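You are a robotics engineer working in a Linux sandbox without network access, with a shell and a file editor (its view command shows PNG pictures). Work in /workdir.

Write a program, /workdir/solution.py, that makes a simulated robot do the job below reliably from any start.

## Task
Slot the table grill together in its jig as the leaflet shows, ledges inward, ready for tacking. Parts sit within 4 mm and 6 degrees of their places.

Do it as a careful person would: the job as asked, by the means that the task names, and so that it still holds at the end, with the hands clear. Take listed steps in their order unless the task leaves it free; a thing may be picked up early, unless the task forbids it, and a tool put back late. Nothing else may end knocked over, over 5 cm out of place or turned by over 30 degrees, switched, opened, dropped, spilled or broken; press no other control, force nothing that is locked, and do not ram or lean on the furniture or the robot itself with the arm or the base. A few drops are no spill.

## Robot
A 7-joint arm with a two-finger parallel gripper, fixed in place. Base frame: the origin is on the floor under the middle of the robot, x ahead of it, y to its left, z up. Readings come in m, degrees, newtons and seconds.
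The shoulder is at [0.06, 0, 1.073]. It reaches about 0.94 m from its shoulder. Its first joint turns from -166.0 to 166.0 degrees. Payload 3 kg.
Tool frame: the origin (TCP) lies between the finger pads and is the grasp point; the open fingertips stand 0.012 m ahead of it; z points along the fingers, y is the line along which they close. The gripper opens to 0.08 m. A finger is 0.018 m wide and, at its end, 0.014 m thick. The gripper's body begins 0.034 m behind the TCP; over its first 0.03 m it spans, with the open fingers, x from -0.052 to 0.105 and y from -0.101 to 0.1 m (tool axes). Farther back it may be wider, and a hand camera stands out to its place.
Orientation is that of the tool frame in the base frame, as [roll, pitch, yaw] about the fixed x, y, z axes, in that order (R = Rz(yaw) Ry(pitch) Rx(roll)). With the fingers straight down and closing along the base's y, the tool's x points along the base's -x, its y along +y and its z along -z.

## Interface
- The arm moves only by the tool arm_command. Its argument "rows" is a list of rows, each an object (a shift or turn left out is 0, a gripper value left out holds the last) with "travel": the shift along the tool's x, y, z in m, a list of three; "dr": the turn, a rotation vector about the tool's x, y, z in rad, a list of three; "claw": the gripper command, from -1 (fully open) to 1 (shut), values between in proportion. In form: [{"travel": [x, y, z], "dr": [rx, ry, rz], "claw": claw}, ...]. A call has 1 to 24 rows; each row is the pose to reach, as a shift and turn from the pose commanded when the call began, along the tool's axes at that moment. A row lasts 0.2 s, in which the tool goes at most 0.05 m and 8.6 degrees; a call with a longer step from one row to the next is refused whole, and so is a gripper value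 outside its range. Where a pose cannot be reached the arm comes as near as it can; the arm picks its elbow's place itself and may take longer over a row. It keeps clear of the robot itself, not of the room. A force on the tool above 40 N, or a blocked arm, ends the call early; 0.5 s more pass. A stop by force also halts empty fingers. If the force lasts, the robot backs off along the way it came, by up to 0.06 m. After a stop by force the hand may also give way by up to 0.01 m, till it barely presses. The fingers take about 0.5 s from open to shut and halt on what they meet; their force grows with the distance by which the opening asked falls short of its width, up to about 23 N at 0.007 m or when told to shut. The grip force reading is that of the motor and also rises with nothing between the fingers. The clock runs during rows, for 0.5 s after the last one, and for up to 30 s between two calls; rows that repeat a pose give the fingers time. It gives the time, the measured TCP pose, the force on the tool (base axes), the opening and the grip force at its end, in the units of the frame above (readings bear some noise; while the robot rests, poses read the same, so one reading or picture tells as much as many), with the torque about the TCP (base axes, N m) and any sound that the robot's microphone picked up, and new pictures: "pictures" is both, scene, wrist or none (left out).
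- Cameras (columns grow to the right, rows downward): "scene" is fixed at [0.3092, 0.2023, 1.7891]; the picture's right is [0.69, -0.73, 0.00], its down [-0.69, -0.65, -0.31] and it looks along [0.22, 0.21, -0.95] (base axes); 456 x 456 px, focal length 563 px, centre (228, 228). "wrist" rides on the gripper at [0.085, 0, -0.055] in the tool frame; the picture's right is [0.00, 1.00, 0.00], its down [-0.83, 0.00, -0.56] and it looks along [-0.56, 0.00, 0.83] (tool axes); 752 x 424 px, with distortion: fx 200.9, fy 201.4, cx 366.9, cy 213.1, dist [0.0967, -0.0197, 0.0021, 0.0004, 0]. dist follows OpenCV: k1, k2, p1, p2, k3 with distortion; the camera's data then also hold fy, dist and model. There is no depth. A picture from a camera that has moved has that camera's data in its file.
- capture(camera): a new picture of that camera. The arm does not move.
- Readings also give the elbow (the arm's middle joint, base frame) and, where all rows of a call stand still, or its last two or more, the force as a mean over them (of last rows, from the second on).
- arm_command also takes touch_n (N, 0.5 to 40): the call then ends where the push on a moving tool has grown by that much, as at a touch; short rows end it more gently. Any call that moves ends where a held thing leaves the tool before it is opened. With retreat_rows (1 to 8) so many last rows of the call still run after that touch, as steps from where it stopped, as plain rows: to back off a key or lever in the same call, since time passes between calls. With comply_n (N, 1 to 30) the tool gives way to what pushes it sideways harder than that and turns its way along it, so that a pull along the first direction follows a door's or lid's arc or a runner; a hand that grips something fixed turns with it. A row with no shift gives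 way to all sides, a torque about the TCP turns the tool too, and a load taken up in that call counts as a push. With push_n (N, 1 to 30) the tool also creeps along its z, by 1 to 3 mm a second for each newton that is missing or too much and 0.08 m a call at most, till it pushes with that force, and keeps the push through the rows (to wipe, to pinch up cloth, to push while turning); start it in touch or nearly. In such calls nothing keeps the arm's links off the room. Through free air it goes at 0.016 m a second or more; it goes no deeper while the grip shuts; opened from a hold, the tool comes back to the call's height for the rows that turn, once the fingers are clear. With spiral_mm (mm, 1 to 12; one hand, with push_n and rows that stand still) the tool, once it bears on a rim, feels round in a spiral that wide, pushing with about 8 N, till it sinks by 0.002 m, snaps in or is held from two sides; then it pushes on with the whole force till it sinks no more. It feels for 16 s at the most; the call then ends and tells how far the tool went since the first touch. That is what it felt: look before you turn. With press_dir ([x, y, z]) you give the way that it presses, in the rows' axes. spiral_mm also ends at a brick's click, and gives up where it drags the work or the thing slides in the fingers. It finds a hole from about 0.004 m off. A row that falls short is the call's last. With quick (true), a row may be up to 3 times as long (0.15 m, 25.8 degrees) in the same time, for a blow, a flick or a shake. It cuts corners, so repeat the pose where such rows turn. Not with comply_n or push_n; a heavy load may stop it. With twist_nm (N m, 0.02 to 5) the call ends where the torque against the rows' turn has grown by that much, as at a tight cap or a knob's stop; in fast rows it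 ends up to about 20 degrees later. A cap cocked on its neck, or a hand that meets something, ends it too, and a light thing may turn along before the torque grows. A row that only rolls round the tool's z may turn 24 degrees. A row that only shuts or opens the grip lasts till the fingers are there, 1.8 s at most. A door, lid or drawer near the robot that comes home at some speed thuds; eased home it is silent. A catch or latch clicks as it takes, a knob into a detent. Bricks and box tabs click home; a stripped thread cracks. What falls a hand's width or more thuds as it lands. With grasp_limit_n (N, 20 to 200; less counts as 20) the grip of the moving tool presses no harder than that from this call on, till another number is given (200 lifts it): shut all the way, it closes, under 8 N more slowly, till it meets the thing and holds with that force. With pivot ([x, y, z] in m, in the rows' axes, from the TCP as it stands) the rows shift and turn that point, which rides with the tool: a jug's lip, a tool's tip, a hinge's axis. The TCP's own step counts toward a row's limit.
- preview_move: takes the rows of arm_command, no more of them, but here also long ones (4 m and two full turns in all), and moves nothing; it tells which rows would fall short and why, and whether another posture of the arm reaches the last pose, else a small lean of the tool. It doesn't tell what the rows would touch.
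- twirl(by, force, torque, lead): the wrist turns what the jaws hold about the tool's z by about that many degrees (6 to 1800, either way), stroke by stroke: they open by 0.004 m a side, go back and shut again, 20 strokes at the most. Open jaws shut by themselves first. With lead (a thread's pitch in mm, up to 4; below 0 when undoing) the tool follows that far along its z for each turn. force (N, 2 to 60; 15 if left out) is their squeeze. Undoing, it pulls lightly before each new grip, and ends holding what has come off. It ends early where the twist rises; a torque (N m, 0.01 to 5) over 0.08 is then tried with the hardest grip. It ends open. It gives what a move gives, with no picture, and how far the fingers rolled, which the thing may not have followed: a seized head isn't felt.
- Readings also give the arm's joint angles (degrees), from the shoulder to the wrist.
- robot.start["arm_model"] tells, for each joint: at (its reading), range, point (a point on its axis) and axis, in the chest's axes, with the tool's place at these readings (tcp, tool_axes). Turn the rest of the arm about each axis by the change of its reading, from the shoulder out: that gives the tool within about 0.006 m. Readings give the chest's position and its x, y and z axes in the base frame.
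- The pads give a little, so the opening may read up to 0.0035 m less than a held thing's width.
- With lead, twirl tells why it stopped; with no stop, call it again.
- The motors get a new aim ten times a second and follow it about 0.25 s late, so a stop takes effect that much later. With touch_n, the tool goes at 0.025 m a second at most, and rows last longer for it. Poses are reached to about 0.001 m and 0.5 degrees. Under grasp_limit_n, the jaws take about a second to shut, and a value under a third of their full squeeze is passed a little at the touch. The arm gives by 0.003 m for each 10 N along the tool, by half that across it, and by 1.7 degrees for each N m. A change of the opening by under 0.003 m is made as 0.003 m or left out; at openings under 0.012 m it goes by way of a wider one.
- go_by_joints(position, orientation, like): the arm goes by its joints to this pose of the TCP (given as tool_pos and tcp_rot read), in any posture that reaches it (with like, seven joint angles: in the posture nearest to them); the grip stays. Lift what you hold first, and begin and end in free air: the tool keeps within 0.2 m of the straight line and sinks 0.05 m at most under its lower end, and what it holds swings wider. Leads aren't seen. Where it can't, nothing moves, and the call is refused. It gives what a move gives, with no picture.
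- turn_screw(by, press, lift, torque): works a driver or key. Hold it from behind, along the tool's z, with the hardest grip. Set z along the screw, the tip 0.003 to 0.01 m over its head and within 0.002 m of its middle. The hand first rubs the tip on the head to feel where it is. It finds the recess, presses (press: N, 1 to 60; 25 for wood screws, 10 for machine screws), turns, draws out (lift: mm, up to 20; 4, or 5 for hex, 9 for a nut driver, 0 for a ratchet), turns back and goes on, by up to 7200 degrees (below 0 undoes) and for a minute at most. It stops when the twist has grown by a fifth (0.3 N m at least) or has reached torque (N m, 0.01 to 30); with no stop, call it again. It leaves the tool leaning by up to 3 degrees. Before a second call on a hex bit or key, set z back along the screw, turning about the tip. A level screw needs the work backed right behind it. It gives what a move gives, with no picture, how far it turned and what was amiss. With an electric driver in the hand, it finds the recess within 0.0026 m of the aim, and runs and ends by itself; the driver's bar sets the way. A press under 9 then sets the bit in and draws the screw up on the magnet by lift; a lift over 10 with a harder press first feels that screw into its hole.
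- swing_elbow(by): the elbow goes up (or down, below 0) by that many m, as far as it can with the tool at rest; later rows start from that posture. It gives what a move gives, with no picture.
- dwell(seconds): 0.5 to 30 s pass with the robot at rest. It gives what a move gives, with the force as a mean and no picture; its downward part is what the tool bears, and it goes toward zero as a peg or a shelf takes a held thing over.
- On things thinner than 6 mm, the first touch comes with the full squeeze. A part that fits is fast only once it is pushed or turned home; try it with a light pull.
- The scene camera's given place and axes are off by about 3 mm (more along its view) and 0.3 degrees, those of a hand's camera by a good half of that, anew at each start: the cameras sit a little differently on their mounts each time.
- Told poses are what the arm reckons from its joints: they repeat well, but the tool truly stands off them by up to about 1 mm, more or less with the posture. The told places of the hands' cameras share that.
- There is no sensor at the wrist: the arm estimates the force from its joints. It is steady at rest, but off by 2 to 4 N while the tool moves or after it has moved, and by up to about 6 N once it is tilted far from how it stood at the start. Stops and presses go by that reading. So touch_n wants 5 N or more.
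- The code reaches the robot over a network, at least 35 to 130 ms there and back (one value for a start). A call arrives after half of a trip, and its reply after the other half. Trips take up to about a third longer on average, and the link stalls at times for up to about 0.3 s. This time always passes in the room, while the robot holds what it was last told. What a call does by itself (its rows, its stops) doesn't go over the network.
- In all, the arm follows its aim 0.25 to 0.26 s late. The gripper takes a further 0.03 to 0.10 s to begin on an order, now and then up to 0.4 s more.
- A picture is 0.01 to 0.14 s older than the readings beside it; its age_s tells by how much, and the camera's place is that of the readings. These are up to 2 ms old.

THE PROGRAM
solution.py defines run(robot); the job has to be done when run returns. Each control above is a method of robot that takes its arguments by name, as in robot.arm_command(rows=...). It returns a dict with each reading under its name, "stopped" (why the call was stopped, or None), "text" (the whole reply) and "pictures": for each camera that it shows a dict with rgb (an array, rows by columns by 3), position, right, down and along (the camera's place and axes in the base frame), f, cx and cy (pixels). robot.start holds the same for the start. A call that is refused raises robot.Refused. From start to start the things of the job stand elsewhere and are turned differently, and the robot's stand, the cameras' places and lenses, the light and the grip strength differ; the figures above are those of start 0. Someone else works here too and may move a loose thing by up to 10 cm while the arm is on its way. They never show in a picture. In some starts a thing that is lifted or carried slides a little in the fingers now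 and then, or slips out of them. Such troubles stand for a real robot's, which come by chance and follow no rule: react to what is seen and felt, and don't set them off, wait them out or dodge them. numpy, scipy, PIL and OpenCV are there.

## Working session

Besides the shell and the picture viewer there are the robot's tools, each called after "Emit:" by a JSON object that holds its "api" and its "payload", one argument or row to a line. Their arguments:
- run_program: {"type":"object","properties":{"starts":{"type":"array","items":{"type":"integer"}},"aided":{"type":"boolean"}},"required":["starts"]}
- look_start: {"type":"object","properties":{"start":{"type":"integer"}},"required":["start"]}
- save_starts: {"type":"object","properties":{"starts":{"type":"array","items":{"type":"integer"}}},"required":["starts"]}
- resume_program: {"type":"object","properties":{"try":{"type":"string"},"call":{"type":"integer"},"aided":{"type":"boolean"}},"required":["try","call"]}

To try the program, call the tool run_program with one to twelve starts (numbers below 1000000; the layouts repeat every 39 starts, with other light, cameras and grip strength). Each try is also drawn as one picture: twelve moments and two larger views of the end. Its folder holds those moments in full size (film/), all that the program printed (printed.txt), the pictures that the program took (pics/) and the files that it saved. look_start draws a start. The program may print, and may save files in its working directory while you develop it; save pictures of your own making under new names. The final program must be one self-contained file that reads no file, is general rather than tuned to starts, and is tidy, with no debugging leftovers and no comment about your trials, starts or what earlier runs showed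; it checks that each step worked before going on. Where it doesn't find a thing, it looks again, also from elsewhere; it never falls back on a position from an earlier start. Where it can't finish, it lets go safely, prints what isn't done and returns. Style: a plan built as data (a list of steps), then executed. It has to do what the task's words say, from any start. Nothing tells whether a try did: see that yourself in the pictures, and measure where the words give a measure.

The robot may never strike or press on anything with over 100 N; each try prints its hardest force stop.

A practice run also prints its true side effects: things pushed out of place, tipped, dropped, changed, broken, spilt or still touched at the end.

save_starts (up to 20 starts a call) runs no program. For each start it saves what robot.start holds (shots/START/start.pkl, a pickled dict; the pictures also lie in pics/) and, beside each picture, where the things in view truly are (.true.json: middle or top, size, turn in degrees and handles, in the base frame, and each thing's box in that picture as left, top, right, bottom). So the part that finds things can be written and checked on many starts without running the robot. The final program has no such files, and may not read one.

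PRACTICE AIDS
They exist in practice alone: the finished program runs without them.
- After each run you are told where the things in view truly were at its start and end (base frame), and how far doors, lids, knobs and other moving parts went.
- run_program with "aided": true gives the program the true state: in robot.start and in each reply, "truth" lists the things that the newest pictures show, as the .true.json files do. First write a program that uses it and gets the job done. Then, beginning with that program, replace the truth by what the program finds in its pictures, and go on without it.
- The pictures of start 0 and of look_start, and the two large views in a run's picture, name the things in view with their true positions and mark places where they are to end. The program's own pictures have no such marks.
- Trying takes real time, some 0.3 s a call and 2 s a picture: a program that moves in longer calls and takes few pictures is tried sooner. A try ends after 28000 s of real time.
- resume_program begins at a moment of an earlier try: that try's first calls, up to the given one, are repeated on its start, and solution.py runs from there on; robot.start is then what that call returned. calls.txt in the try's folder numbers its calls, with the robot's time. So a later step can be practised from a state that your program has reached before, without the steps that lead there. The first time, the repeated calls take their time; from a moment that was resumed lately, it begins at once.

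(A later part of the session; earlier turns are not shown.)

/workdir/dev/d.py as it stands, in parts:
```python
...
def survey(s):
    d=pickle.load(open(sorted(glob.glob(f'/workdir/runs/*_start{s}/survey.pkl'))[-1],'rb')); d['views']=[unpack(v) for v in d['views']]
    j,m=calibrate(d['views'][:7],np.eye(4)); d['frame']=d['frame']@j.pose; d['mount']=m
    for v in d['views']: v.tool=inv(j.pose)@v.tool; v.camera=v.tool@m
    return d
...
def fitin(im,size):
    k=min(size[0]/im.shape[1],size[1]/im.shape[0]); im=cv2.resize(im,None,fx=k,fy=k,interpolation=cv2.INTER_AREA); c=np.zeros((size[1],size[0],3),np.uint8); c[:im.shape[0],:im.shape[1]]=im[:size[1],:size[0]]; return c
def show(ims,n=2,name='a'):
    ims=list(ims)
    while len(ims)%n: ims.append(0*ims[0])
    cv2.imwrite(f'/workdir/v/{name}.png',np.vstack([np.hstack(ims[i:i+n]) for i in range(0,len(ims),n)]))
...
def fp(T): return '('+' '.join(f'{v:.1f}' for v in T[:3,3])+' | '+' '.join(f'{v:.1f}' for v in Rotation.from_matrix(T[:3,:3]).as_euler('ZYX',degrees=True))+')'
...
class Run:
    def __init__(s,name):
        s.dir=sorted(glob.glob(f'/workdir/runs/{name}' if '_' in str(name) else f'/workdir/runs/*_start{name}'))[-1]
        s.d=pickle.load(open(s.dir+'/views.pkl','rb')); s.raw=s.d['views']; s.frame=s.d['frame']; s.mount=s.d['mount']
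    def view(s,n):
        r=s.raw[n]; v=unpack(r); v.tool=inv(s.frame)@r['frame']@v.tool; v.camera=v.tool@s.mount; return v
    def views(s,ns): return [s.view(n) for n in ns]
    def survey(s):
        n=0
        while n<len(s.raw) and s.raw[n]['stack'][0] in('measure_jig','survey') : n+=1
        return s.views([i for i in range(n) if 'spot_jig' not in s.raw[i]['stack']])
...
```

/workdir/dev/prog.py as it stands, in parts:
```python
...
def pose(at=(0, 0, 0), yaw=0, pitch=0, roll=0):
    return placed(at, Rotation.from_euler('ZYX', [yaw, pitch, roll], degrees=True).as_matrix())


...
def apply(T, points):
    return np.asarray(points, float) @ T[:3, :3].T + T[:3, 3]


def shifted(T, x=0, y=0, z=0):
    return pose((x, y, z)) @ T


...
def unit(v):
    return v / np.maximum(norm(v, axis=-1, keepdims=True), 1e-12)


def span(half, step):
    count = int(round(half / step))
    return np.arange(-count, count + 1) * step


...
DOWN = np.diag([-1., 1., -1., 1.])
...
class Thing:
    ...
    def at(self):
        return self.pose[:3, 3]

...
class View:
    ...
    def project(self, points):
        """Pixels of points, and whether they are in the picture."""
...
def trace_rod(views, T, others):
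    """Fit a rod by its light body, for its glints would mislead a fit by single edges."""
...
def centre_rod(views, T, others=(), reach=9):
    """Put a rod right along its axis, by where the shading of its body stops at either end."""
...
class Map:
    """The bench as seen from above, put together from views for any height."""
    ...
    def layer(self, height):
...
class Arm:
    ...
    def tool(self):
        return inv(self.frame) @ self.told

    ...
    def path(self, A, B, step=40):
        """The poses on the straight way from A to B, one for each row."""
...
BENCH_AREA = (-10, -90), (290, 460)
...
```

View /workdir/v/a.png

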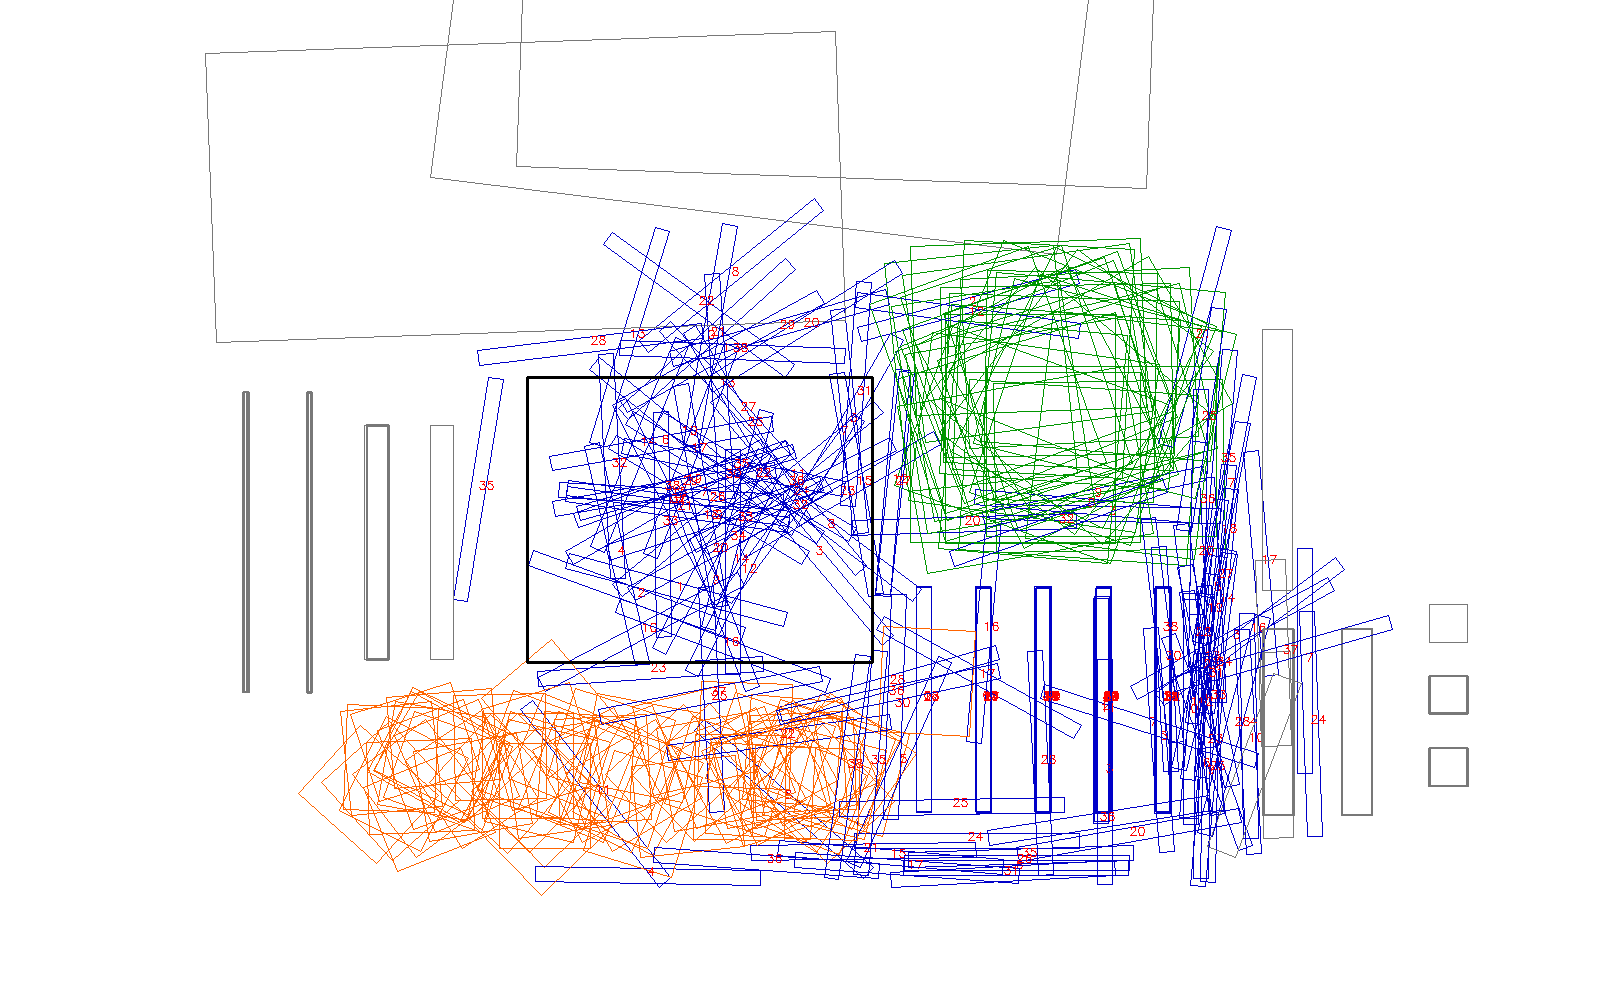

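```bash
cd /workdir && grep -n 'inspect\|!!\|check_grill' runs/018_start10/log.txt | cut -c1-190 | tail -42 | head -36; echo; grep -n 'inspect\|!!\|STOP\|read_grip' runs/018_start28/log.txt | cut -c1-190 | head -30
```

```text
909:1000.3 c443   locate !! Trouble the rod is not where it was
910:1000.3 c443  take !! Trouble the rod is not where it was
911:1000.3 c443 fit !! Trouble the rod is not where it was
913:1000.3 c443  check_grill
918:1006.9 c447   inspect ROD(0.0 -56.0 109.0 | 0.0 0.0 0.0)s0.00 [v137, v138] -> ROD(1.2 -55.9 109.5 | 0.2 -0.4 -0.0)s0.71 OK 
919:1006.9 c447   inspect HANDLE(0.0 -80.0 89.0 | -90.0 0.0 0.0)s0.00 [v137, v138] -> HANDLE(0.7 -79.5 89.8 | -90.2 2.9 -0.4)s0.59 OK 
920:1006.9 c447   inspect HANDLE(0.0 80.0 89.0 | 90.0 0.0 0.0)s0.00 [v137, v138] -> HANDLE(0.1 79.9 89.6 | 89.6 2.7 -0.1)s0.53 OK 
959:1044.3 c468 fit !! Trouble no rod was found
961:1044.3 c468  check_grill
966:1078.9 c472   inspect ROD(0.0 -56.0 109.0 | 0.0 0.0 0.0)s0.00 [v149, v150] -> ROD(1.0 -55.9 108.6 | -0.6 0.3 0.0)s0.90 OK 
967:1078.9 c472   inspect HANDLE(0.0 -80.0 89.0 | -90.0 0.0 0.0)s0.00 [v149, v150] -> HANDLE(0.2 -79.5 89.5 | -89.8 2.9 0.3)s0.64 OK 
968:1078.9 c472   inspect HANDLE(0.0 80.0 89.0 | 90.0 0.0 0.0)s0.00 [v149, v150] -> HANDLE(-0.5 79.5 90.6 | 89.7 3.0 -0.4)s0.53 OK 
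1004:1111.5 c492 fit !! Trouble no rod was found
1006:1111.5 c492  check_grill
1011:1140.7 c496   inspect ROD(0.0 -56.0 109.0 | 0.0 0.0 0.0)s0.00 [v161, v162] -> ROD(1.0 -56.0 108.6 | -0.5 0.1 0.0)s0.88 OK 
1012:1140.7 c496   inspect HANDLE(0.0 -80.0 89.0 | -90.0 0.0 0.0)s0.00 [v161, v162] -> HANDLE(0.1 -79.6 89.6 | -89.7 2.8 0.4)s0.62 OK 
1013:1140.7 c496   inspect HANDLE(0.0 80.0 89.0 | 90.0 0.0 0.0)s0.00 [v161, v162] -> HANDLE(-0.3 79.6 90.2 | 89.8 2.8 -0.2)s0.51 OK 
1049:1173.4 c516 fit !! Trouble no rod was found
1051:1173.4 c516  check_grill
1056:1202.0 c520   inspect ROD(0.0 -56.0 109.0 | 0.0 0.0 0.0)s0.00 [v173, v174] -> ROD(1.0 -56.0 108.6 | -0.5 0.2 -0.0)s0.89 OK 
1057:1202.0 c520   inspect HANDLE(0.0 -80.0 89.0 | -90.0 0.0 0.0)s0.00 [v173, v174] -> HANDLE(0.2 -79.6 89.7 | -89.7 2.9 0.3)s0.63 OK 
1058:1202.0 c520   inspect HANDLE(0.0 80.0 89.0 | 90.0 0.0 0.0)s0.00 [v173, v174] -> HANDLE(-0.3 79.5 90.4 | 89.7 3.0 -0.3)s0.53 OK 
1094:1234.6 c540 fit !! Trouble no rod was found
1096:1234.6 c540  check_grill
1101:1263.8 c544   inspect ROD(0.0 -56.0 109.0 | 0.0 0.0 0.0)s0.00 [v185, v186] -> ROD(1.3 -56.0 108.5 | -0.5 0.3 0.0)s0.89 OK 
1102:1263.8 c544   inspect HANDLE(0.0 -80.0 89.0 | -90.0 0.0 0.0)s0.00 [v185, v186] -> HANDLE(0.3 -79.5 89.6 | -89.8 2.8 0.2)s0.62 OK 
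1103:1263.8 c544   inspect HANDLE(0.0 80.0 89.0 | 90.0 0.0 0.0)s0.00 [v185, v186] -> HANDLE(-0.1 79.9 90.0 | 89.8 2.9 -0.3)s0.53 OK 
1139:1296.3 c564 fit !! Trouble no rod was found
1141:1296.3 c564  check_grill
1146:1324.3 c568   inspect ROD(0.0 -56.0 109.0 | 0.0 0.0 0.0)s0.00 [v197, v198] -> ROD(0.8 -56.0 108.9 | -0.6 0.4 -0.0)s0.90 OK 
1147:1324.3 c568   inspect HANDLE(0.0 -80.0 89.0 | -90.0 0.0 0.0)s0.00 [v197, v198] -> HANDLE(-0.2 -79.4 90.0 | -89.6 2.9 0.3)s0.60 OK 
1148:1324.3 c568   inspect HANDLE(0.0 80.0 89.0 | 90.0 0.0 0.0)s0.00 [v197, v198] -> HANDLE(-0.2 79.8 89.8 | 89.9 2.8 -0.1)s0.52 OK 
1184:1356.8 c588 fit !! Trouble no rod was found
1186:1356.8 c588  check_grill
1191:1383.2 c592   inspect ROD(0.0 -56.0 109.0 | 0.0 0.0 0.0)s0.00 [v209, v210] -> ROD(1.0 -56.1 108.2 | -0.5 0.1 0.0)s0.89 OK 
1192:1383.2 c592   inspect HANDLE(0.0 -80.0 89.0 | -90.0 0.0 0.0)s0.00 [v209, v210] -> HANDLE(0.3 -79.8 89.3 | -89.7 2.8 0.3)s0.63 OK 

70: 114.8 c41      read_grip -> None HANDLE(19.7 0.0 14.1 | 180.0 0.1 179.9)s0.63 true-seen [-0.3  0.8 -0.1] tilt 0 
103: 150.7 c56     read_grip -> None END(-0.2 0.0 84.4 | 180.0 -0.1 180.0)s0.00 true-seen [ 0.2 -0.5  0.7] tilt 0 
111: 156.5 c59         STOP stopped in row 10: touch tool(0.1 -80.3 93.7 | 0.2 0.0 0.1) F [-1.0, 1.2, -3.3] gap 3.0 []
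120: 161.7 c63    inspect END(0.0 -80.0 8.0 | 0.0 0.0 0.0)s0.00 [v21] -> END(0.2 -80.0 8.6 | -0.1 -0.1 -2.5)s0.67 OK 
142: 192.0 c74     read_grip -> None END(-0.3 0.0 83.6 | 0.0 0.1 180.0)s0.00 true-seen [-0.2 -1.2  0.1] tilt 0 
149: 196.9 c76         STOP stopped in row 10: touch tool(0.2 79.9 91.9 | 0.1 -0.1 -0.2) F [-1.0, -0.2, -3.0] gap 3.0 []
158: 202.1 c80    inspect END(0.0 80.0 8.0 | 180.0 0.0 0.0)s0.00 [v25] -> END(0.4 79.8 8.9 | -180.0 -0.1 -1.8)s0.70 OK 
178: 224.9 c89     read_grip -> None SIDE(-0.6 0.0 44.6 | 180.0 0.1 180.0)s0.00 true-seen [ 1.4  0.1 -0.5] tilt 0 
212: 244.6 c101   inspect SIDE(60.0 0.0 48.0 | 90.0 0.0 0.0)s0.00 [v29] -> SIDE(60.1 -0.3 48.4 | 89.9 -0.2 -0.2)s0.69 OK 
233: 272.7 c111    read_grip -> None SIDE(0.4 0.0 44.4 | 180.0 0.0 180.0)s0.00 true-seen [1.  0.2 0. ] tilt 0 
251: 284.3 c117        STOP stopped in row 10: touch tool(-59.7 0.2 93.3 | 90.0 -0.1 0.1) F [-0.1, 1.0, -3.6] gap 3.0 []
260: 289.4 c121   inspect SIDE(-60.0 0.0 48.0 | 90.0 0.0 0.0)s0.00 [v33] -> SIDE(-59.7 -0.2 48.7 | 90.0 -0.1 0.1)s0.74 OK 
278: 310.0 c130    read_grip -> None CHARCOAL(-10.7 -0.0 30.1 | -179.9 -0.1 179.8)s0.46 true-seen [-0.4 -0.3 -0.8] tilt 0 
296: 323.3 c138   inspect CHARCOAL(0.0 0.0 53.0 | 90.0 0.0 0.0)s0.00 [v37] -> CHARCOAL(1.6 -2.9 52.9 | 89.7 -0.6 -0.9)s0.29 NO 
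303: 325.6 c140   inspect CHARCOAL(0.0 0.0 53.0 | 90.0 0.0 0.0)s0.00 [v38] -> CHARCOAL(1.6 -3.0 52.8 | 89.7 -0.5 -0.8)s0.30 NO 
311: 333.3 c144   locate !! Trouble the charcoal plate is not where it was
312: 333.3 c144  take !! Trouble the charcoal plate is not where it was
313: 333.3 c144 fit !! Trouble the charcoal plate is not where it was
362: 400.8 c168  take !! Trouble there is no room to grasp the charcoal plate
363: 400.8 c168 fit !! Trouble there is no room to grasp the charcoal plate
371: 408.0 c172  take !! Trouble there is no room to grasp the charcoal plate
372: 408.0 c172 fit !! Trouble there is no room to grasp the charcoal plate
380: 416.0 c176  take !! Trouble there is no room to grasp the charcoal plate
381: 416.0 c176 fit !! Trouble there is no room to grasp the charcoal plate
389: 423.1 c180  take !! Trouble there is no room to grasp the charcoal plate
390: 423.1 c180 fit !! Trouble there is no room to grasp the charcoal plate
398: 430.5 c184  take !! Trouble there is no room to grasp the charcoal plate
399: 430.5 c184 fit !! Trouble there is no room to grasp the charcoal plate
407: 437.2 c188  take !! Trouble there is no room to grasp the charcoal plate
408: 437.2 c188 fit !! Trouble there is no room to grasp the charcoal plate
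```

```bash
cd /workdir && sed -n 270,330p runs/018_start28/log.txt | cut -c1-170 | grep -v 'look 4[1-9]'; echo; grep -n 'inspect\|!!' runs/018_start10/log.txt | cut -c1-170 | sed -n '14,42p'; cd dev; cat > a_.py <<'E'
from d import *
r=Run('018_start28'); ims=[]
for n in (36,37,39,40):
    v=r.view(n); ims.append(fitin(cv2.convertScaleAbs(cv2.resize(v.rgb[:,130:620,::-1],None,fx=2,fy=2,interpolation=cv2.INTER_CUBIC),alpha=1.5),(750,650)))
    print(n,[(t['name'],apply(inv(r.frame),np.array(t['centre'])*1000),t['tilt'],t['yaw']) for t in r.raw[n]['truth'] if 'plate' in t['name']])
show(ims)
E
rm -f ../v/a.png; python a_.py
```

```text
 297.1 c125   pick CHARCOAL(84.7 -198.5 -0.1 | 19.5 -0.4 -0.1)s0.61 G(-12.0 0.0 30.0 | 0.0 0.0 4.0) o22 c1.2
 301.1 c126       . 10 tool(73.5 -202.5 62.4 | 19.7 -0.4 3.6) F [-0.5, -0.2, 0.3] gap 21.7 0.0N J [-23, 59, -2, 65, 6, 57, -47]
 303.4 c127       . 9 tool(73.4 -202.3 30.2 | 19.6 -0.4 3.6) F [-3.4, 1.0, 0.6] gap 21.7 0.2N J [-23, 63, -2, 63, 6, 55, -47]
 304.6 c128       . 2 tool(73.5 -202.5 30.9 | 19.6 -0.5 3.2) F [-1.8, -0.6, -0.9] gap 3.7 37.0N J [-23, 62, -2, 64, 6, 55, -47]
 304.6 c128  put CHARCOAL(0.0 0.0 53.0 | 90.0 0.0 0.0)s0.00 60 False
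 304.6 c128   hover CHARCOAL(0.0 0.0 53.0 | 90.0 0.0 0.0)s0.00 60
 309.2 c129       . 19 tool(0.5 -11.3 159.9 | 89.6 -0.3 -0.2) F [-0.1, 1.2, -4.4] gap 3.7 37.2N J [-21, 26, 11, 109, -6, 44, -96]
 310.0 c130     look 36 tool(0.4 -11.2 158.9 | 90.1 -0.3 -0.2) gap 3.7
 310.0 c130    read_grip -> None CHARCOAL(-10.7 -0.0 30.1 | -179.9 -0.1 179.8)s0.46 true-seen [-0.4 -0.3 -0.8] tilt 0 
 310.0 c130   hover -> (0.0 0.0 53.0 | 90.0 0.0 0.0)  
 310.0 c130   line_up (0.0 0.0 118.0 | 90.0 0.0 0.0)
 311.4 c131       . 1 tool(-0.1 -10.3 148.7 | 90.1 -0.2 0.2) F [0.2, -0.2, -3.4] gap 3.7 36.9N J [-21, 27, 10, 109, -7, 43, -96]
 311.4 c131   line_up -> [ 0. -0. -0.]  
 311.4 c131   lower (0.0 0.0 53.0 | 90.0 0.0 0.0) [ 0. -0. -0.] 2
 311.4 c131    feel_to (0.0 0.0 51.0 | 90.0 0.0 0.0) [ 0. -0. -0.]
 316.8 c132        . 24 tool(0.4 -10.8 82.3 | 90.0 -0.2 0.2) F [-0.4, -0.5, -4.6] gap 3.7 37.1N J [-20, 34, 9, 109, -8, 37, -95]
 317.5 c133        . 1 tool(0.2 -11.2 81.3 | 90.0 -0.3 0.2) F [-0.6, -1.8, -3.0] gap 3.7 36.7N J [-20, 34, 9, 109, -8, 37, -95]
 317.5 c133    feel_to -> 0.21  
 317.5 c133   release
 318.5 c134       . 2 tool(0.3 -11.2 81.4 | 90.0 -0.3 0.2) F [-0.7, -0.2, -1.2] gap 13.8 0.1N J [-20, 34, 9, 109, -8, 37, -95]
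 320.2 c135       . 6 tool(0.5 -10.1 115.8 | 90.0 -0.3 0.2) F [-0.2, 0.1, -1.4] gap 13.8 0.1N J [-21, 30, 10, 109, -7, 40, -96]
 320.2 c135  put -> True  
 320.2 c135  check CHARCOAL(0.0 0.0 53.0 | 90.0 0.0 0.0)s0.00
 321.2 c136      . 1 tool(0.3 -10.0 134.6 | 90.0 -0.3 0.2) F [-1.2, 0.4, -2.2] gap 13.8 0.0N J [-21, 28, 10, 109, -7, 42, -96]
 322.6 c137      . 4 tool(45.6 -0.0 170.6 | 90.0 0.3 -0.2) F [0.1, -0.6, -1.4] gap 80.0 0.1N J [-19, 31, 11, 98, -7, 50, -94]
 323.3 c138   look 37 tool(45.1 0.3 169.8 | 90.1 0.2 -0.3) gap 80.0
 323.3 c138   inspect CHARCOAL(0.0 0.0 53.0 | 90.0 0.0 0.0)s0.00 [v37] -> CHARCOAL(1.6 -2.9 52.9 | 89.7 -0.6 -0.9)s0.29 NO 
 323.3 c138  check -> False  
 323.3 c138 fit -> None  cpu 4
 323.3 c138 fit CHARCOAL(0.0 0.0 53.0 | 90.0 0.0 0.0)s0.00
 323.3 c138  check CHARCOAL(0.0 0.0 53.0 | 90.0 0.0 0.0)s0.00 CHARCOAL(1.6 -2.9 52.9 | 89.7 -0.6 -0.9)s0.29
 324.8 c139      . 1 tool(45.1 0.3 169.7 | 90.0 0.2 -0.3) F [-0.7, -0.4, -2.3] gap 80.0 0.0N J [-19, 31, 11, 99, -7, 49, -94]
 325.6 c140   look 38 tool(45.1 0.3 169.7 | 90.1 0.2 -0.3) gap 80.0
 325.6 c140   inspect CHARCOAL(0.0 0.0 53.0 | 90.0 0.0 0.0)s0.00 [v38] -> CHARCOAL(1.6 -3.0 52.8 | 89.7 -0.5 -0.8)s0.30 NO 
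 325.6 c140  check -> False  
 325.6 c140  take CHARCOAL(1.6 -2.9 52.9 | 89.7 -0.6 -0.9)s0.29 CHARCOAL(0.0 0.0 53.0 | 90.0 0.0 0.0)s0.00
 325.6 c140   locate CHARCOAL(1.6 -2.9 52.9 | 89.7 -0.6 -0.9)s0.29
 328.2 c141       . 7 tool(-53.3 -2.5 145.0 | 89.6 0.2 0.0) F [-0.9, -0.3, 0.1] gap 80.0 0.1N J [-22, 19, 11, 122, -6, 38, -96]
 329.0 c142    look 39 tool(-53.2 -2.4 145.0 | 89.6 0.2 -0.0) gap 80.0
 332.6 c143       . 14 tool(57.3 -3.0 145.8 | -0.2 0.1 0.1) F [-2.2, -1.2, -1.4] gap 80.0 0.2N J [-6, 35, -3, 95, 3, 49, -11]
 333.3 c144    look 40 tool(57.1 -3.0 145.6 | -0.1 0.1 0.1) gap 80.0
 333.3 c144   locate !! Trouble the charcoal plate is not where it was
 333.3 c144  take !! Trouble the charcoal plate is not where it was
 333.3 c144 fit !! Trouble the charcoal plate is not where it was
 333.3 c144 survey
 333.3 c144  check_grill
 336.5 c145     . 6 tool(60.0 60.3 190.6 | -0.3 9.9 -0.0) F [-1.2, -2.5, 0.4] gap 80.0 0.1N J [-1, 36, -3, 84, 1, 68, -4]
 339.6 c147     . 8 tool(60.2 -130.3 190.9 | -0.3 9.9 0.1) F [-1.2, 1.5, -0.7] gap 80.0 0.0N J [-14, 45, -6, 70, 1, 74, -19]
 342.7 c149     . 8 tool(29.2 -289.8 190.2 | -0.3 9.9 0.1) F [-0.9, 1.0, -1.1] gap 80.0 0.1N J [-26, 57, -8, 48, 1, 82, -31]
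 345.7 c151     . 7 tool(-30.9 -419.9 191.1 | -0.1 -0.1 0.2) F [0.1, 1.1, -1.4] gap 80.0 0.1N J [-38, 57, -6, 50, 6, 72, -44]
 348.5 c153     . 7 tool(-140.5 -329.2 190.3 | -0.0 10.0 -0.1) F [-1.3, -0.4, -0.8] gap 80.0 0.1N J [-29, 30, -13, 96, 0, 61, -41]
 351.9 c155     . 10 tool(-149.9 -89.4 190.2 | -0.0 10.0 -0.1) F [-1.1, -1.1, -1.3] gap 80.0 0.2N J [-14, 9, -7, 128, -3, 52, -20]
 355.4 c157     . 10 tool(-149.4 160.9 190.1 | -0.0 10.1 -0.1) F [-0.1, -1.0, -0.7] gap 80.0 0.1N J [0, 3, 5, 135, 0, 51, 5]
 358.5 c159     . 8 tool(-9.2 260.2 190.1 | -0.0 10.1 -0.1) F [-1.1, -0.7, -1.9] gap 80.0 0.0N J [6, 27, 7, 100, -1, 62, 14]

540: 604.3 c263   inspect ROD(0.0 0.0 109.0 | 0.0 0.0 0.0)s0.00 [v72] -> ROD(-1.5 0.6 109.0 | -0.3 -0.0 0.0)s0.95 OK 
579: 645.8 c282   inspect ROD(0.0 28.0 109.0 | 0.0 0.0 0.0)s0.00 [v76] -> ROD(-1.0 28.4 109.0 | -0.0 -0.0 0.0)s0.94 OK 
598: 671.5 c291   hover !! Slipped the part slipped out of the fingers
599: 671.5 c291  put !! Slipped the part slipped out of the fingers
600: 671.5 c291 fit !! Slipped the part slipped out of the fingers
608: 679.0 c296   inspect ROD(0.0 -56.0 109.0 | 0.0 0.0 0.0)s0.00 [v79, v80] -> ROD(1.0 -55.9 108.6 | -0.5 0.1 0.0)s0.90 OK 
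609: 679.0 c296   inspect ROD(0.0 -28.0 109.0 | 0.0 0.0 0.0)s0.00 [v79, v80] -> ROD(0.3 -28.1 108.5 | -0.3 -0.1 0.0)s0.92 OK 
610: 679.0 c296   inspect ROD(0.0 0.0 109.0 | 0.0 0.0 0.0)s0.00 [v79, v80] -> ROD(-0.0 0.3 108.5 | -0.2 -0.4 0.0)s0.91 OK 
611: 679.0 c296   inspect ROD(0.0 28.0 109.0 | 0.0 0.0 0.0)s0.00 [v79, v80] -> ROD(-1.0 28.5 108.6 | -0.1 -0.0 0.0)s0.92 OK 
669: 772.8 c330   pick !! Trouble the fingers met something on the way to the rod
670: 772.8 c330  take !! Trouble the fingers met something on the way to the rod
671: 772.8 c330 fit !! Trouble the fingers met something on the way to the rod
707: 809.9 c348   inspect ROD(0.0 56.0 109.0 | 0.0 0.0 0.0)s0.00 [v100] -> ROD(-1.2 55.7 109.0 | -0.3 -0.0 0.0)s0.94 OK 
744: 846.6 c366   inspect HANDLE(0.0 -80.0 89.0 | -90.0 0.0 0.0)s0.00 [v104] -> HANDLE(0.3 -80.2 88.7 | -89.9 2.1 -0.1)s0.68 OK 
761: 862.3 c374   hover !! Slipped the part slipped out of the fingers
762: 862.3 c374  put !! Slipped the part slipped out of the fingers
763: 862.3 c374 fit !! Slipped the part slipped out of the fingers
771: 869.8 c379   inspect ROD(0.0 -56.0 109.0 | 0.0 0.0 0.0)s0.00 [v107, v108] -> ROD(0.8 -56.0 108.3 | -0.5 0.2 -0.0)s0.89 OK 
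772: 869.8 c379   inspect ROD(0.0 -28.0 109.0 | 0.0 0.0 0.0)s0.00 [v107, v108] -> ROD(-0.0 -28.1 108.1 | -0.3 -0.2 0.0)s0.91 OK 
773: 869.8 c379   inspect ROD(0.0 0.0 109.0 | 0.0 0.0 0.0)s0.00 [v107, v108] -> ROD(-6.0 0.3 108.1 | -0.2 0.1 0.0)s0.91 NO 
777: 871.9 c381    inspect ROD(0.0 0.0 109.0 | 0.0 0.0 0.0)s0.00 [v109] -> ROD(-2.7 0.2 109.0 | -0.3 -0.0 0.0)s0.95 OK 
779: 871.9 c381   inspect ROD(0.0 28.0 109.0 | 0.0 0.0 0.0)s0.00 [v107, v108] -> ROD(-1.0 28.0 108.2 | -0.7 -0.1 -0.0)s0.92 OK 
780: 871.9 c381   inspect ROD(0.0 56.0 109.0 | 0.0 0.0 0.0)s0.00 [v107, v108] -> ROD(-1.5 55.6 108.4 | -0.1 0.5 0.0)s0.90 OK 
781: 871.9 c381   inspect HANDLE(0.0 -80.0 89.0 | -90.0 0.0 0.0)s0.00 [v107, v108] -> HANDLE(0.2 -79.6 89.4 | -89.8 2.9 0.2)s0.63 OK 
860: 977.7 c425   inspect HANDLE(0.0 80.0 89.0 | 90.0 0.0 0.0)s0.00 [v127] -> HANDLE(-1.8 82.9 85.5 | 89.9 2.0 0.4)s0.54 NO 
867: 979.8 c427   inspect HANDLE(0.0 80.0 89.0 | 90.0 0.0 0.0)s0.00 [v128] -> HANDLE(-0.5 79.7 89.2 | 89.6 3.0 0.4)s0.54 OK 
874: 986.6 c431  inspect ROD(0.0 -56.0 109.0 | 0.0 0.0 0.0)s0.00 [v129, v130] -> ROD(1.0 -56.0 109.0 | 0.3 -0.2 0.0)s0.73 OK 
875: 986.6 c431  inspect ROD(0.0 -28.0 109.0 | 0.0 0.0 0.0)s0.00 [v129, v130] -> ROD(-16.2 -27.9 108.6 | -0.2 0.1 0.0)s0.69 NO 
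879: 988.7 c433   inspect ROD(0.0 -28.0 109.0 | 0.0 0.0 0.0)s0.00 [v131] -> ROD(-4.3 -28.2 109.0 | -0.0 0.0 0.0)s0.67 NO 
36 [('end plate', array([-0.12, 72.89, 60.54]), 0, 180.0), ('side plate', array([-60.31,  -0.96,  80.55]), 0, 90.0), ('end plate', array([ -0.5 , -75.11,  60.57]), 0, 0.0), ('side plate', array([59.69, -1.26, 80.55]), 0, 90.0), ('charcoal plate', array([  0.69,  -0.1 , 143.55]), 0, -90.0)]
37 [('end plate', array([-0.12, 73.89, 61.54]), 1, -180.0), ('side plate', array([-60.31,   0.04,  81.55]), 0, 90.0), ('end plate', array([ -0.5 , -74.11,  60.57]), 1, 0.0), ('side plate', array([59.69, -0.26, 81.55]), 0, 90.0), ('charcoal plate', array([ 0.7 ,  1.88, 46.55]), 19, -90.0)]
39 [('end plate', array([-0.12, 73.89, 61.54]), 1, -180.0), ('side plate', array([-60.31,   0.04,  81.55]), 0, 90.0), ('end plate', array([ -0.5 , -74.11,  60.57]), 1, 0.0), ('side plate', array([59.69, -0.26, 81.55]), 0, 90.0), ('charcoal plate', array([ 0.7 ,  1.88, 46.55]), 19, -90.0)]
40 [('end plate', array([-0.12, 73.89, 61.54]), 1, -180.0), ('side plate', array([-60.31,   0.04,  81.55]), 0, 90.0), ('end plate', array([ -0.5 , -74.11,  60.57]), 1, 0.0), ('side plate', array([59.69, -0.26, 81.55]), 0, 90.0), ('charcoal plate', array([ 0.7 ,  1.88, 46.55]), 19, -90.0)]
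```

View /workdir/v/a.png

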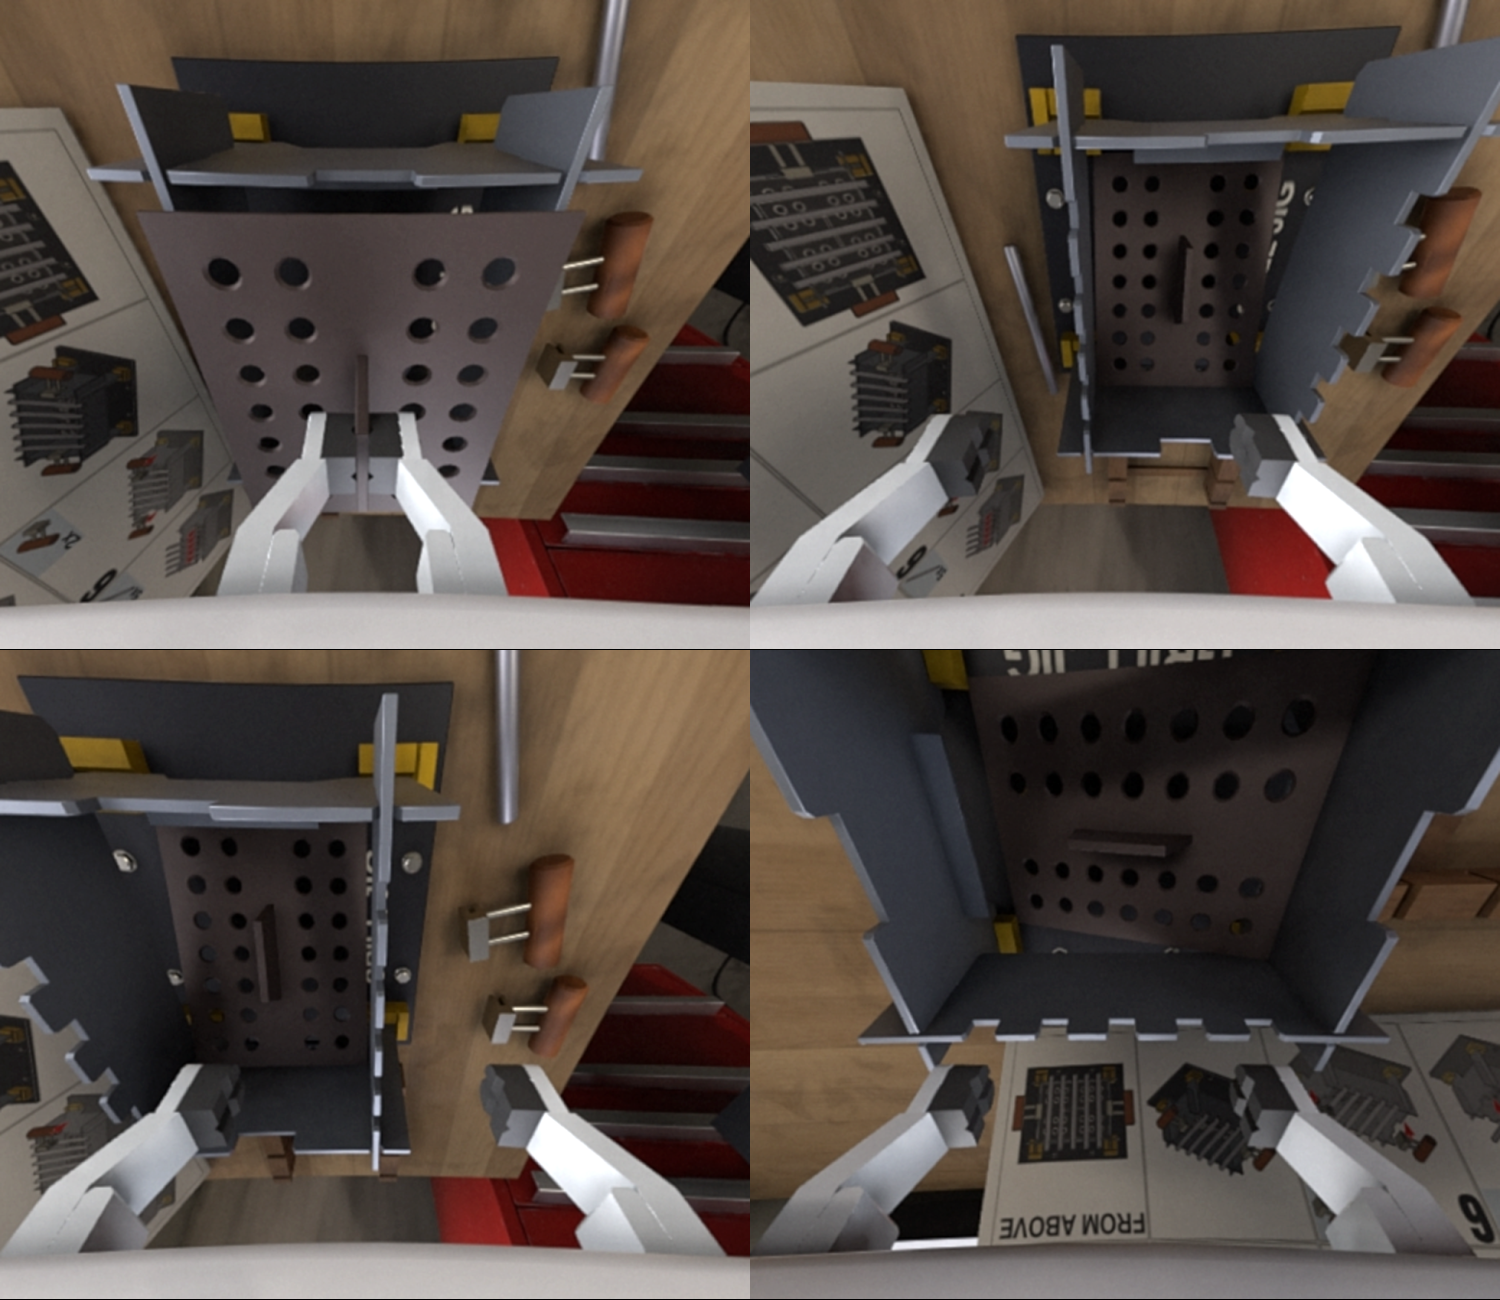

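```bash
cd /workdir/dev; cat > a_.py <<'E'
from d import *
r=Run('018_start10'); ims=[]
for n in (107,108,129,131):
    v=r.view(n); ims.append(fitin(cv2.convertScaleAbs(cv2.resize(v.rgb[:330,150:600,::-1],None,fx=2,fy=2,interpolation=cv2.INTER_CUBIC),alpha=1.2),(750,560)))
    print(n,fp(v.tool@DOWN),[apply(inv(r.frame),np.array(t['centre'])*1000).round(1).tolist() for t in r.raw[n]['truth'] if 'grill rod' in t['name']], np.median(v.colour/np.maximum(v.tint,1e-3),(0,1)))
show(ims)
E
rm -f ../v/a.png; python a_.py
```

```text
107 (-0.1 30.0 174.8 | 0.1 0.1 -0.1) [[1.1, -56.2, 109.7], [1.2, -27.9, 109.7], [1.2, 0.4, 109.7], [-0.8, 56.3, 109.7], [-0.1, 28.7, 109.7]] [76. 61. 46.]
108 (-0.3 -30.0 175.0 | 0.1 0.1 -0.1) [[1.1, -56.2, 109.7], [1.2, -27.9, 109.7], [1.2, 0.4, 109.7], [-0.8, 56.3, 109.7], [-0.1, 28.7, 109.7]] [76. 61. 46.]
129 (0.3 30.0 175.2 | -179.8 0.1 0.1) [[1.1, -56.2, 109.7], [1.2, -27.9, 109.7], [1.2, 0.4, 109.7], [-0.8, 56.3, 109.7], [-0.1, 28.7, 109.7]] [62. 51. 39.]
131 (-0.5 -27.9 170.0 | -179.7 0.1 0.1) [[1.1, -56.2, 109.7], [1.2, -27.9, 109.7], [1.2, 0.4, 109.7], [-0.8, 56.3, 109.7], [-0.1, 28.7, 109.7]] [56. 45. 35.]
```

View /workdir/v/a.png

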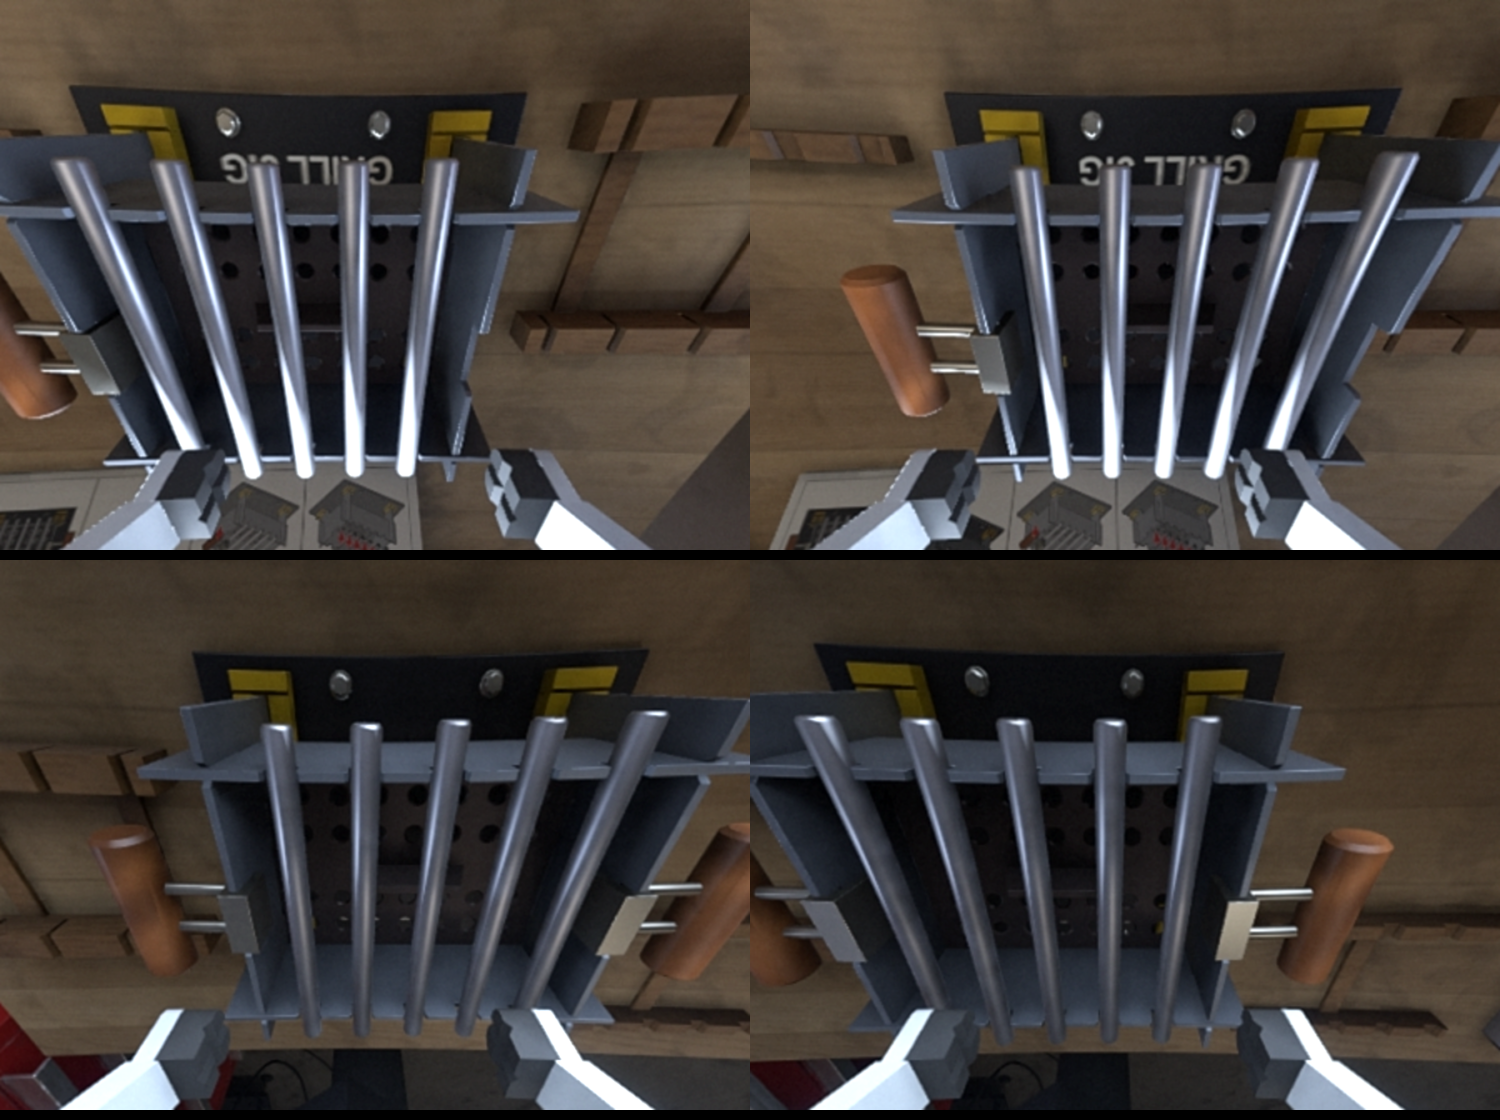

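```bash
cd /workdir/dev; cat > a_.py <<'E'
from d import *
from multiprocessing import Pool
def end_edge(views,T,reach=12):
    along,across=span(reach,0.25),span(3,1.0); total=0*along
    for view,end in itertools.product(views,(1,-1)):
        sight=unit(apply(inv(T),view.eye)-(75*end,0,0))
        if abs(sight[0])>0.6: continue
        facing=unit(sight*(0,1,1)); side=np.cross((1,0,0),facing)
        def strip(a,y):
            P=apply(T,np.outer(a,(1,0,0))[:,None]+np.outer(y,side)+np.outer(np.sqrt(np.maximum(25-y**2,0)),facing))
            px,ins=view.project(P); return np.sqrt(cv2.remap(view.colour,px.astype(np.float32),None,cv2.INTER_LINEAR)+5),ins.all()
        inner,ok=strip(end*74+along,across); outer,ok2=strip(end*76.2+along,across)
        if ok and ok2:
            c=norm(inner-outer,axis=2)
            total=total+np.minimum(np.percentile(c,30,axis=1),6)
    return along[np.argmax(total-0.02*abs(along))]
def work(name):
    r=Run(name); out=[]
    for n,x in enumerate(r.raw):
        if 'look_at' in x['stack'] or x['stack'][-1] in('check','check_grill'):
            if not x['truth']: continue
            v=None
            for t in x['truth']:
                if t['name']!='grill rod': continue
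                p=apply(inv(r.frame),np.array(t['centre'])*1000)
                if abs(p[2]-109.5)>1.5 or abs(p[0])>5: continue
                v=v or r.view(n)
                if abs(v.tool[1,3]-p[1])>60 or abs(v.tool[0,0])<0.9: continue
                T=pose((0,round(p[1]/28)*28,109)); 
                out.append((v.tool[0,0],trace_rod([v],T,[]).at[0]-p[0],centre_rod([v],T)[0,3]-p[0],centre_rod([v],shifted(T,6))[0,3]-p[0],centre_rod([v],shifted(T,-6))[0,3]-p[0],end_edge([v],T)-p[0],end_edge([v],shifted(T,6))+6-p[0],end_edge([v],shifted(T,-6))-6-p[0]))
        if n>140: break
    return name,np.array(out)
names=[os.path.basename(p) for p in sorted(glob.glob('/workdir/runs/01[678]_*')) if os.path.exists(p+'/views.pkl')]
with Pool(4) as P: R=P.map(work,names)
A=np.vstack([a for n,a in R if len(a)])
for s in (1,-1):
    a=A[A[:,0]*s>0][:,1:]; print(s,len(a),'mean',np.median(a,0),'\n p95',np.percentile(abs(a),95,0),'\n max',abs(a).max(0),'\n >2.5',(abs(a)>2.5).sum(0))
E
nproc; time python a_.py
```

```text
2
1 55 mean [-2.35 -0.12 -0.12 -0.97 -0.17  1.39 -0.37] 
 p95 [19.02  2.68  1.61  9.09  0.97  9.06  0.97] 
 max [23.22  3.69  1.85 11.73  1.23 11.15  1.48] 
 >2.5 [28  4  0 22  0 10  0]
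-1 137 mean [-0.73 -0.62 -0.35 -0.48 -0.64  0.02 -1.62] 
 p95 [ 5.26  1.68  1.12  1.22  3.47  2.98 11.35] 
 max [ 5.72  3.47  1.43  1.47 11.77  6.52 12.87] 
 >2.5 [20  3  0  0 20 16 54]
real	0m7.158s
user	0m8.865s
sys	0m1.152s
```

```bash
cd /workdir/dev; python - <<'E'
s=open('a_.py').read()
i=s.index("out.append((v.tool"); j=s.index("\n",i)
s=s[:i]+"e=np.sign(v.tool[0,0]); out.append((v.tool[0,0],*(centre_rod([v],shifted(T,p[0]+e*k),reach=re)[0,3]-p[0] for re in (5,6) for k in (0,2,-2,4,-4,8,-8,12))))"+s[j:]
open('a_.py','w').write(s)
E
python a_.py
```

```text
1 55 mean [ 0.    0.   -0.25  0.   -0.5   3.   -3.75  7.    0.    0.   -0.25  0.   -0.5   2.   -2.    6.  ] 
 p95 [2.   1.5  3.   1.5  3.57 3.   9.9  7.   2.32 1.57 3.   1.5  3.75 2.   9.8  6.  ] 
 max [ 3.5   1.75  4.5   1.75  5.75  3.   11.25  7.    3.75  1.75  4.5   1.75  5.5   2.   11.5   6.  ] 
 >2.5 [ 1  0  4  0  4 55 55 55  2  0  4  0  4  0 27 55]
-1 137 mean [-0.75 -0.75 -0.5  -0.75 -0.25 -3.    3.   -7.   -0.75 -0.75 -0.5  -0.75 -0.25 -2.    2.   -6.  ] 
 p95 [1.55 2.35 1.25 1.8  1.   3.55 6.3  7.   1.55 2.35 1.25 1.75 1.   3.05 4.25 6.  ] 
 max [3.25 4.25 2.   4.25 1.   4.25 8.75 7.   3.25 4.25 2.   4.25 1.25 4.25 7.   6.  ] 
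 >2.5 [  3   7   0   5   0 137 137 137   3   7   0   5   0  13  12 137]
```

```bash
cd /workdir/dev; cat > a_.py <<'E'
from d import *
ims=[]
for s in ('018_start22','018_start24','018_start28','018_start11'):
    r=Run(s); m=Map(r.survey(),*BENCH_AREA)
    red,green,blue=m.layer(0).transpose(2,0,1)
    wood=(green>0.55)&(green>0.9*red)&(blue<1.2*red)
    im=np.clip(m.layer(0)*[120,95,70],0,255).astype(np.uint8); im[wood,1]+=50
    ims.append(np.ascontiguousarray(im[::-1,::-1,::-1]))
show(ims)
E
rm -f ../v/a.png; python a_.py
```

```text
(no output)
```

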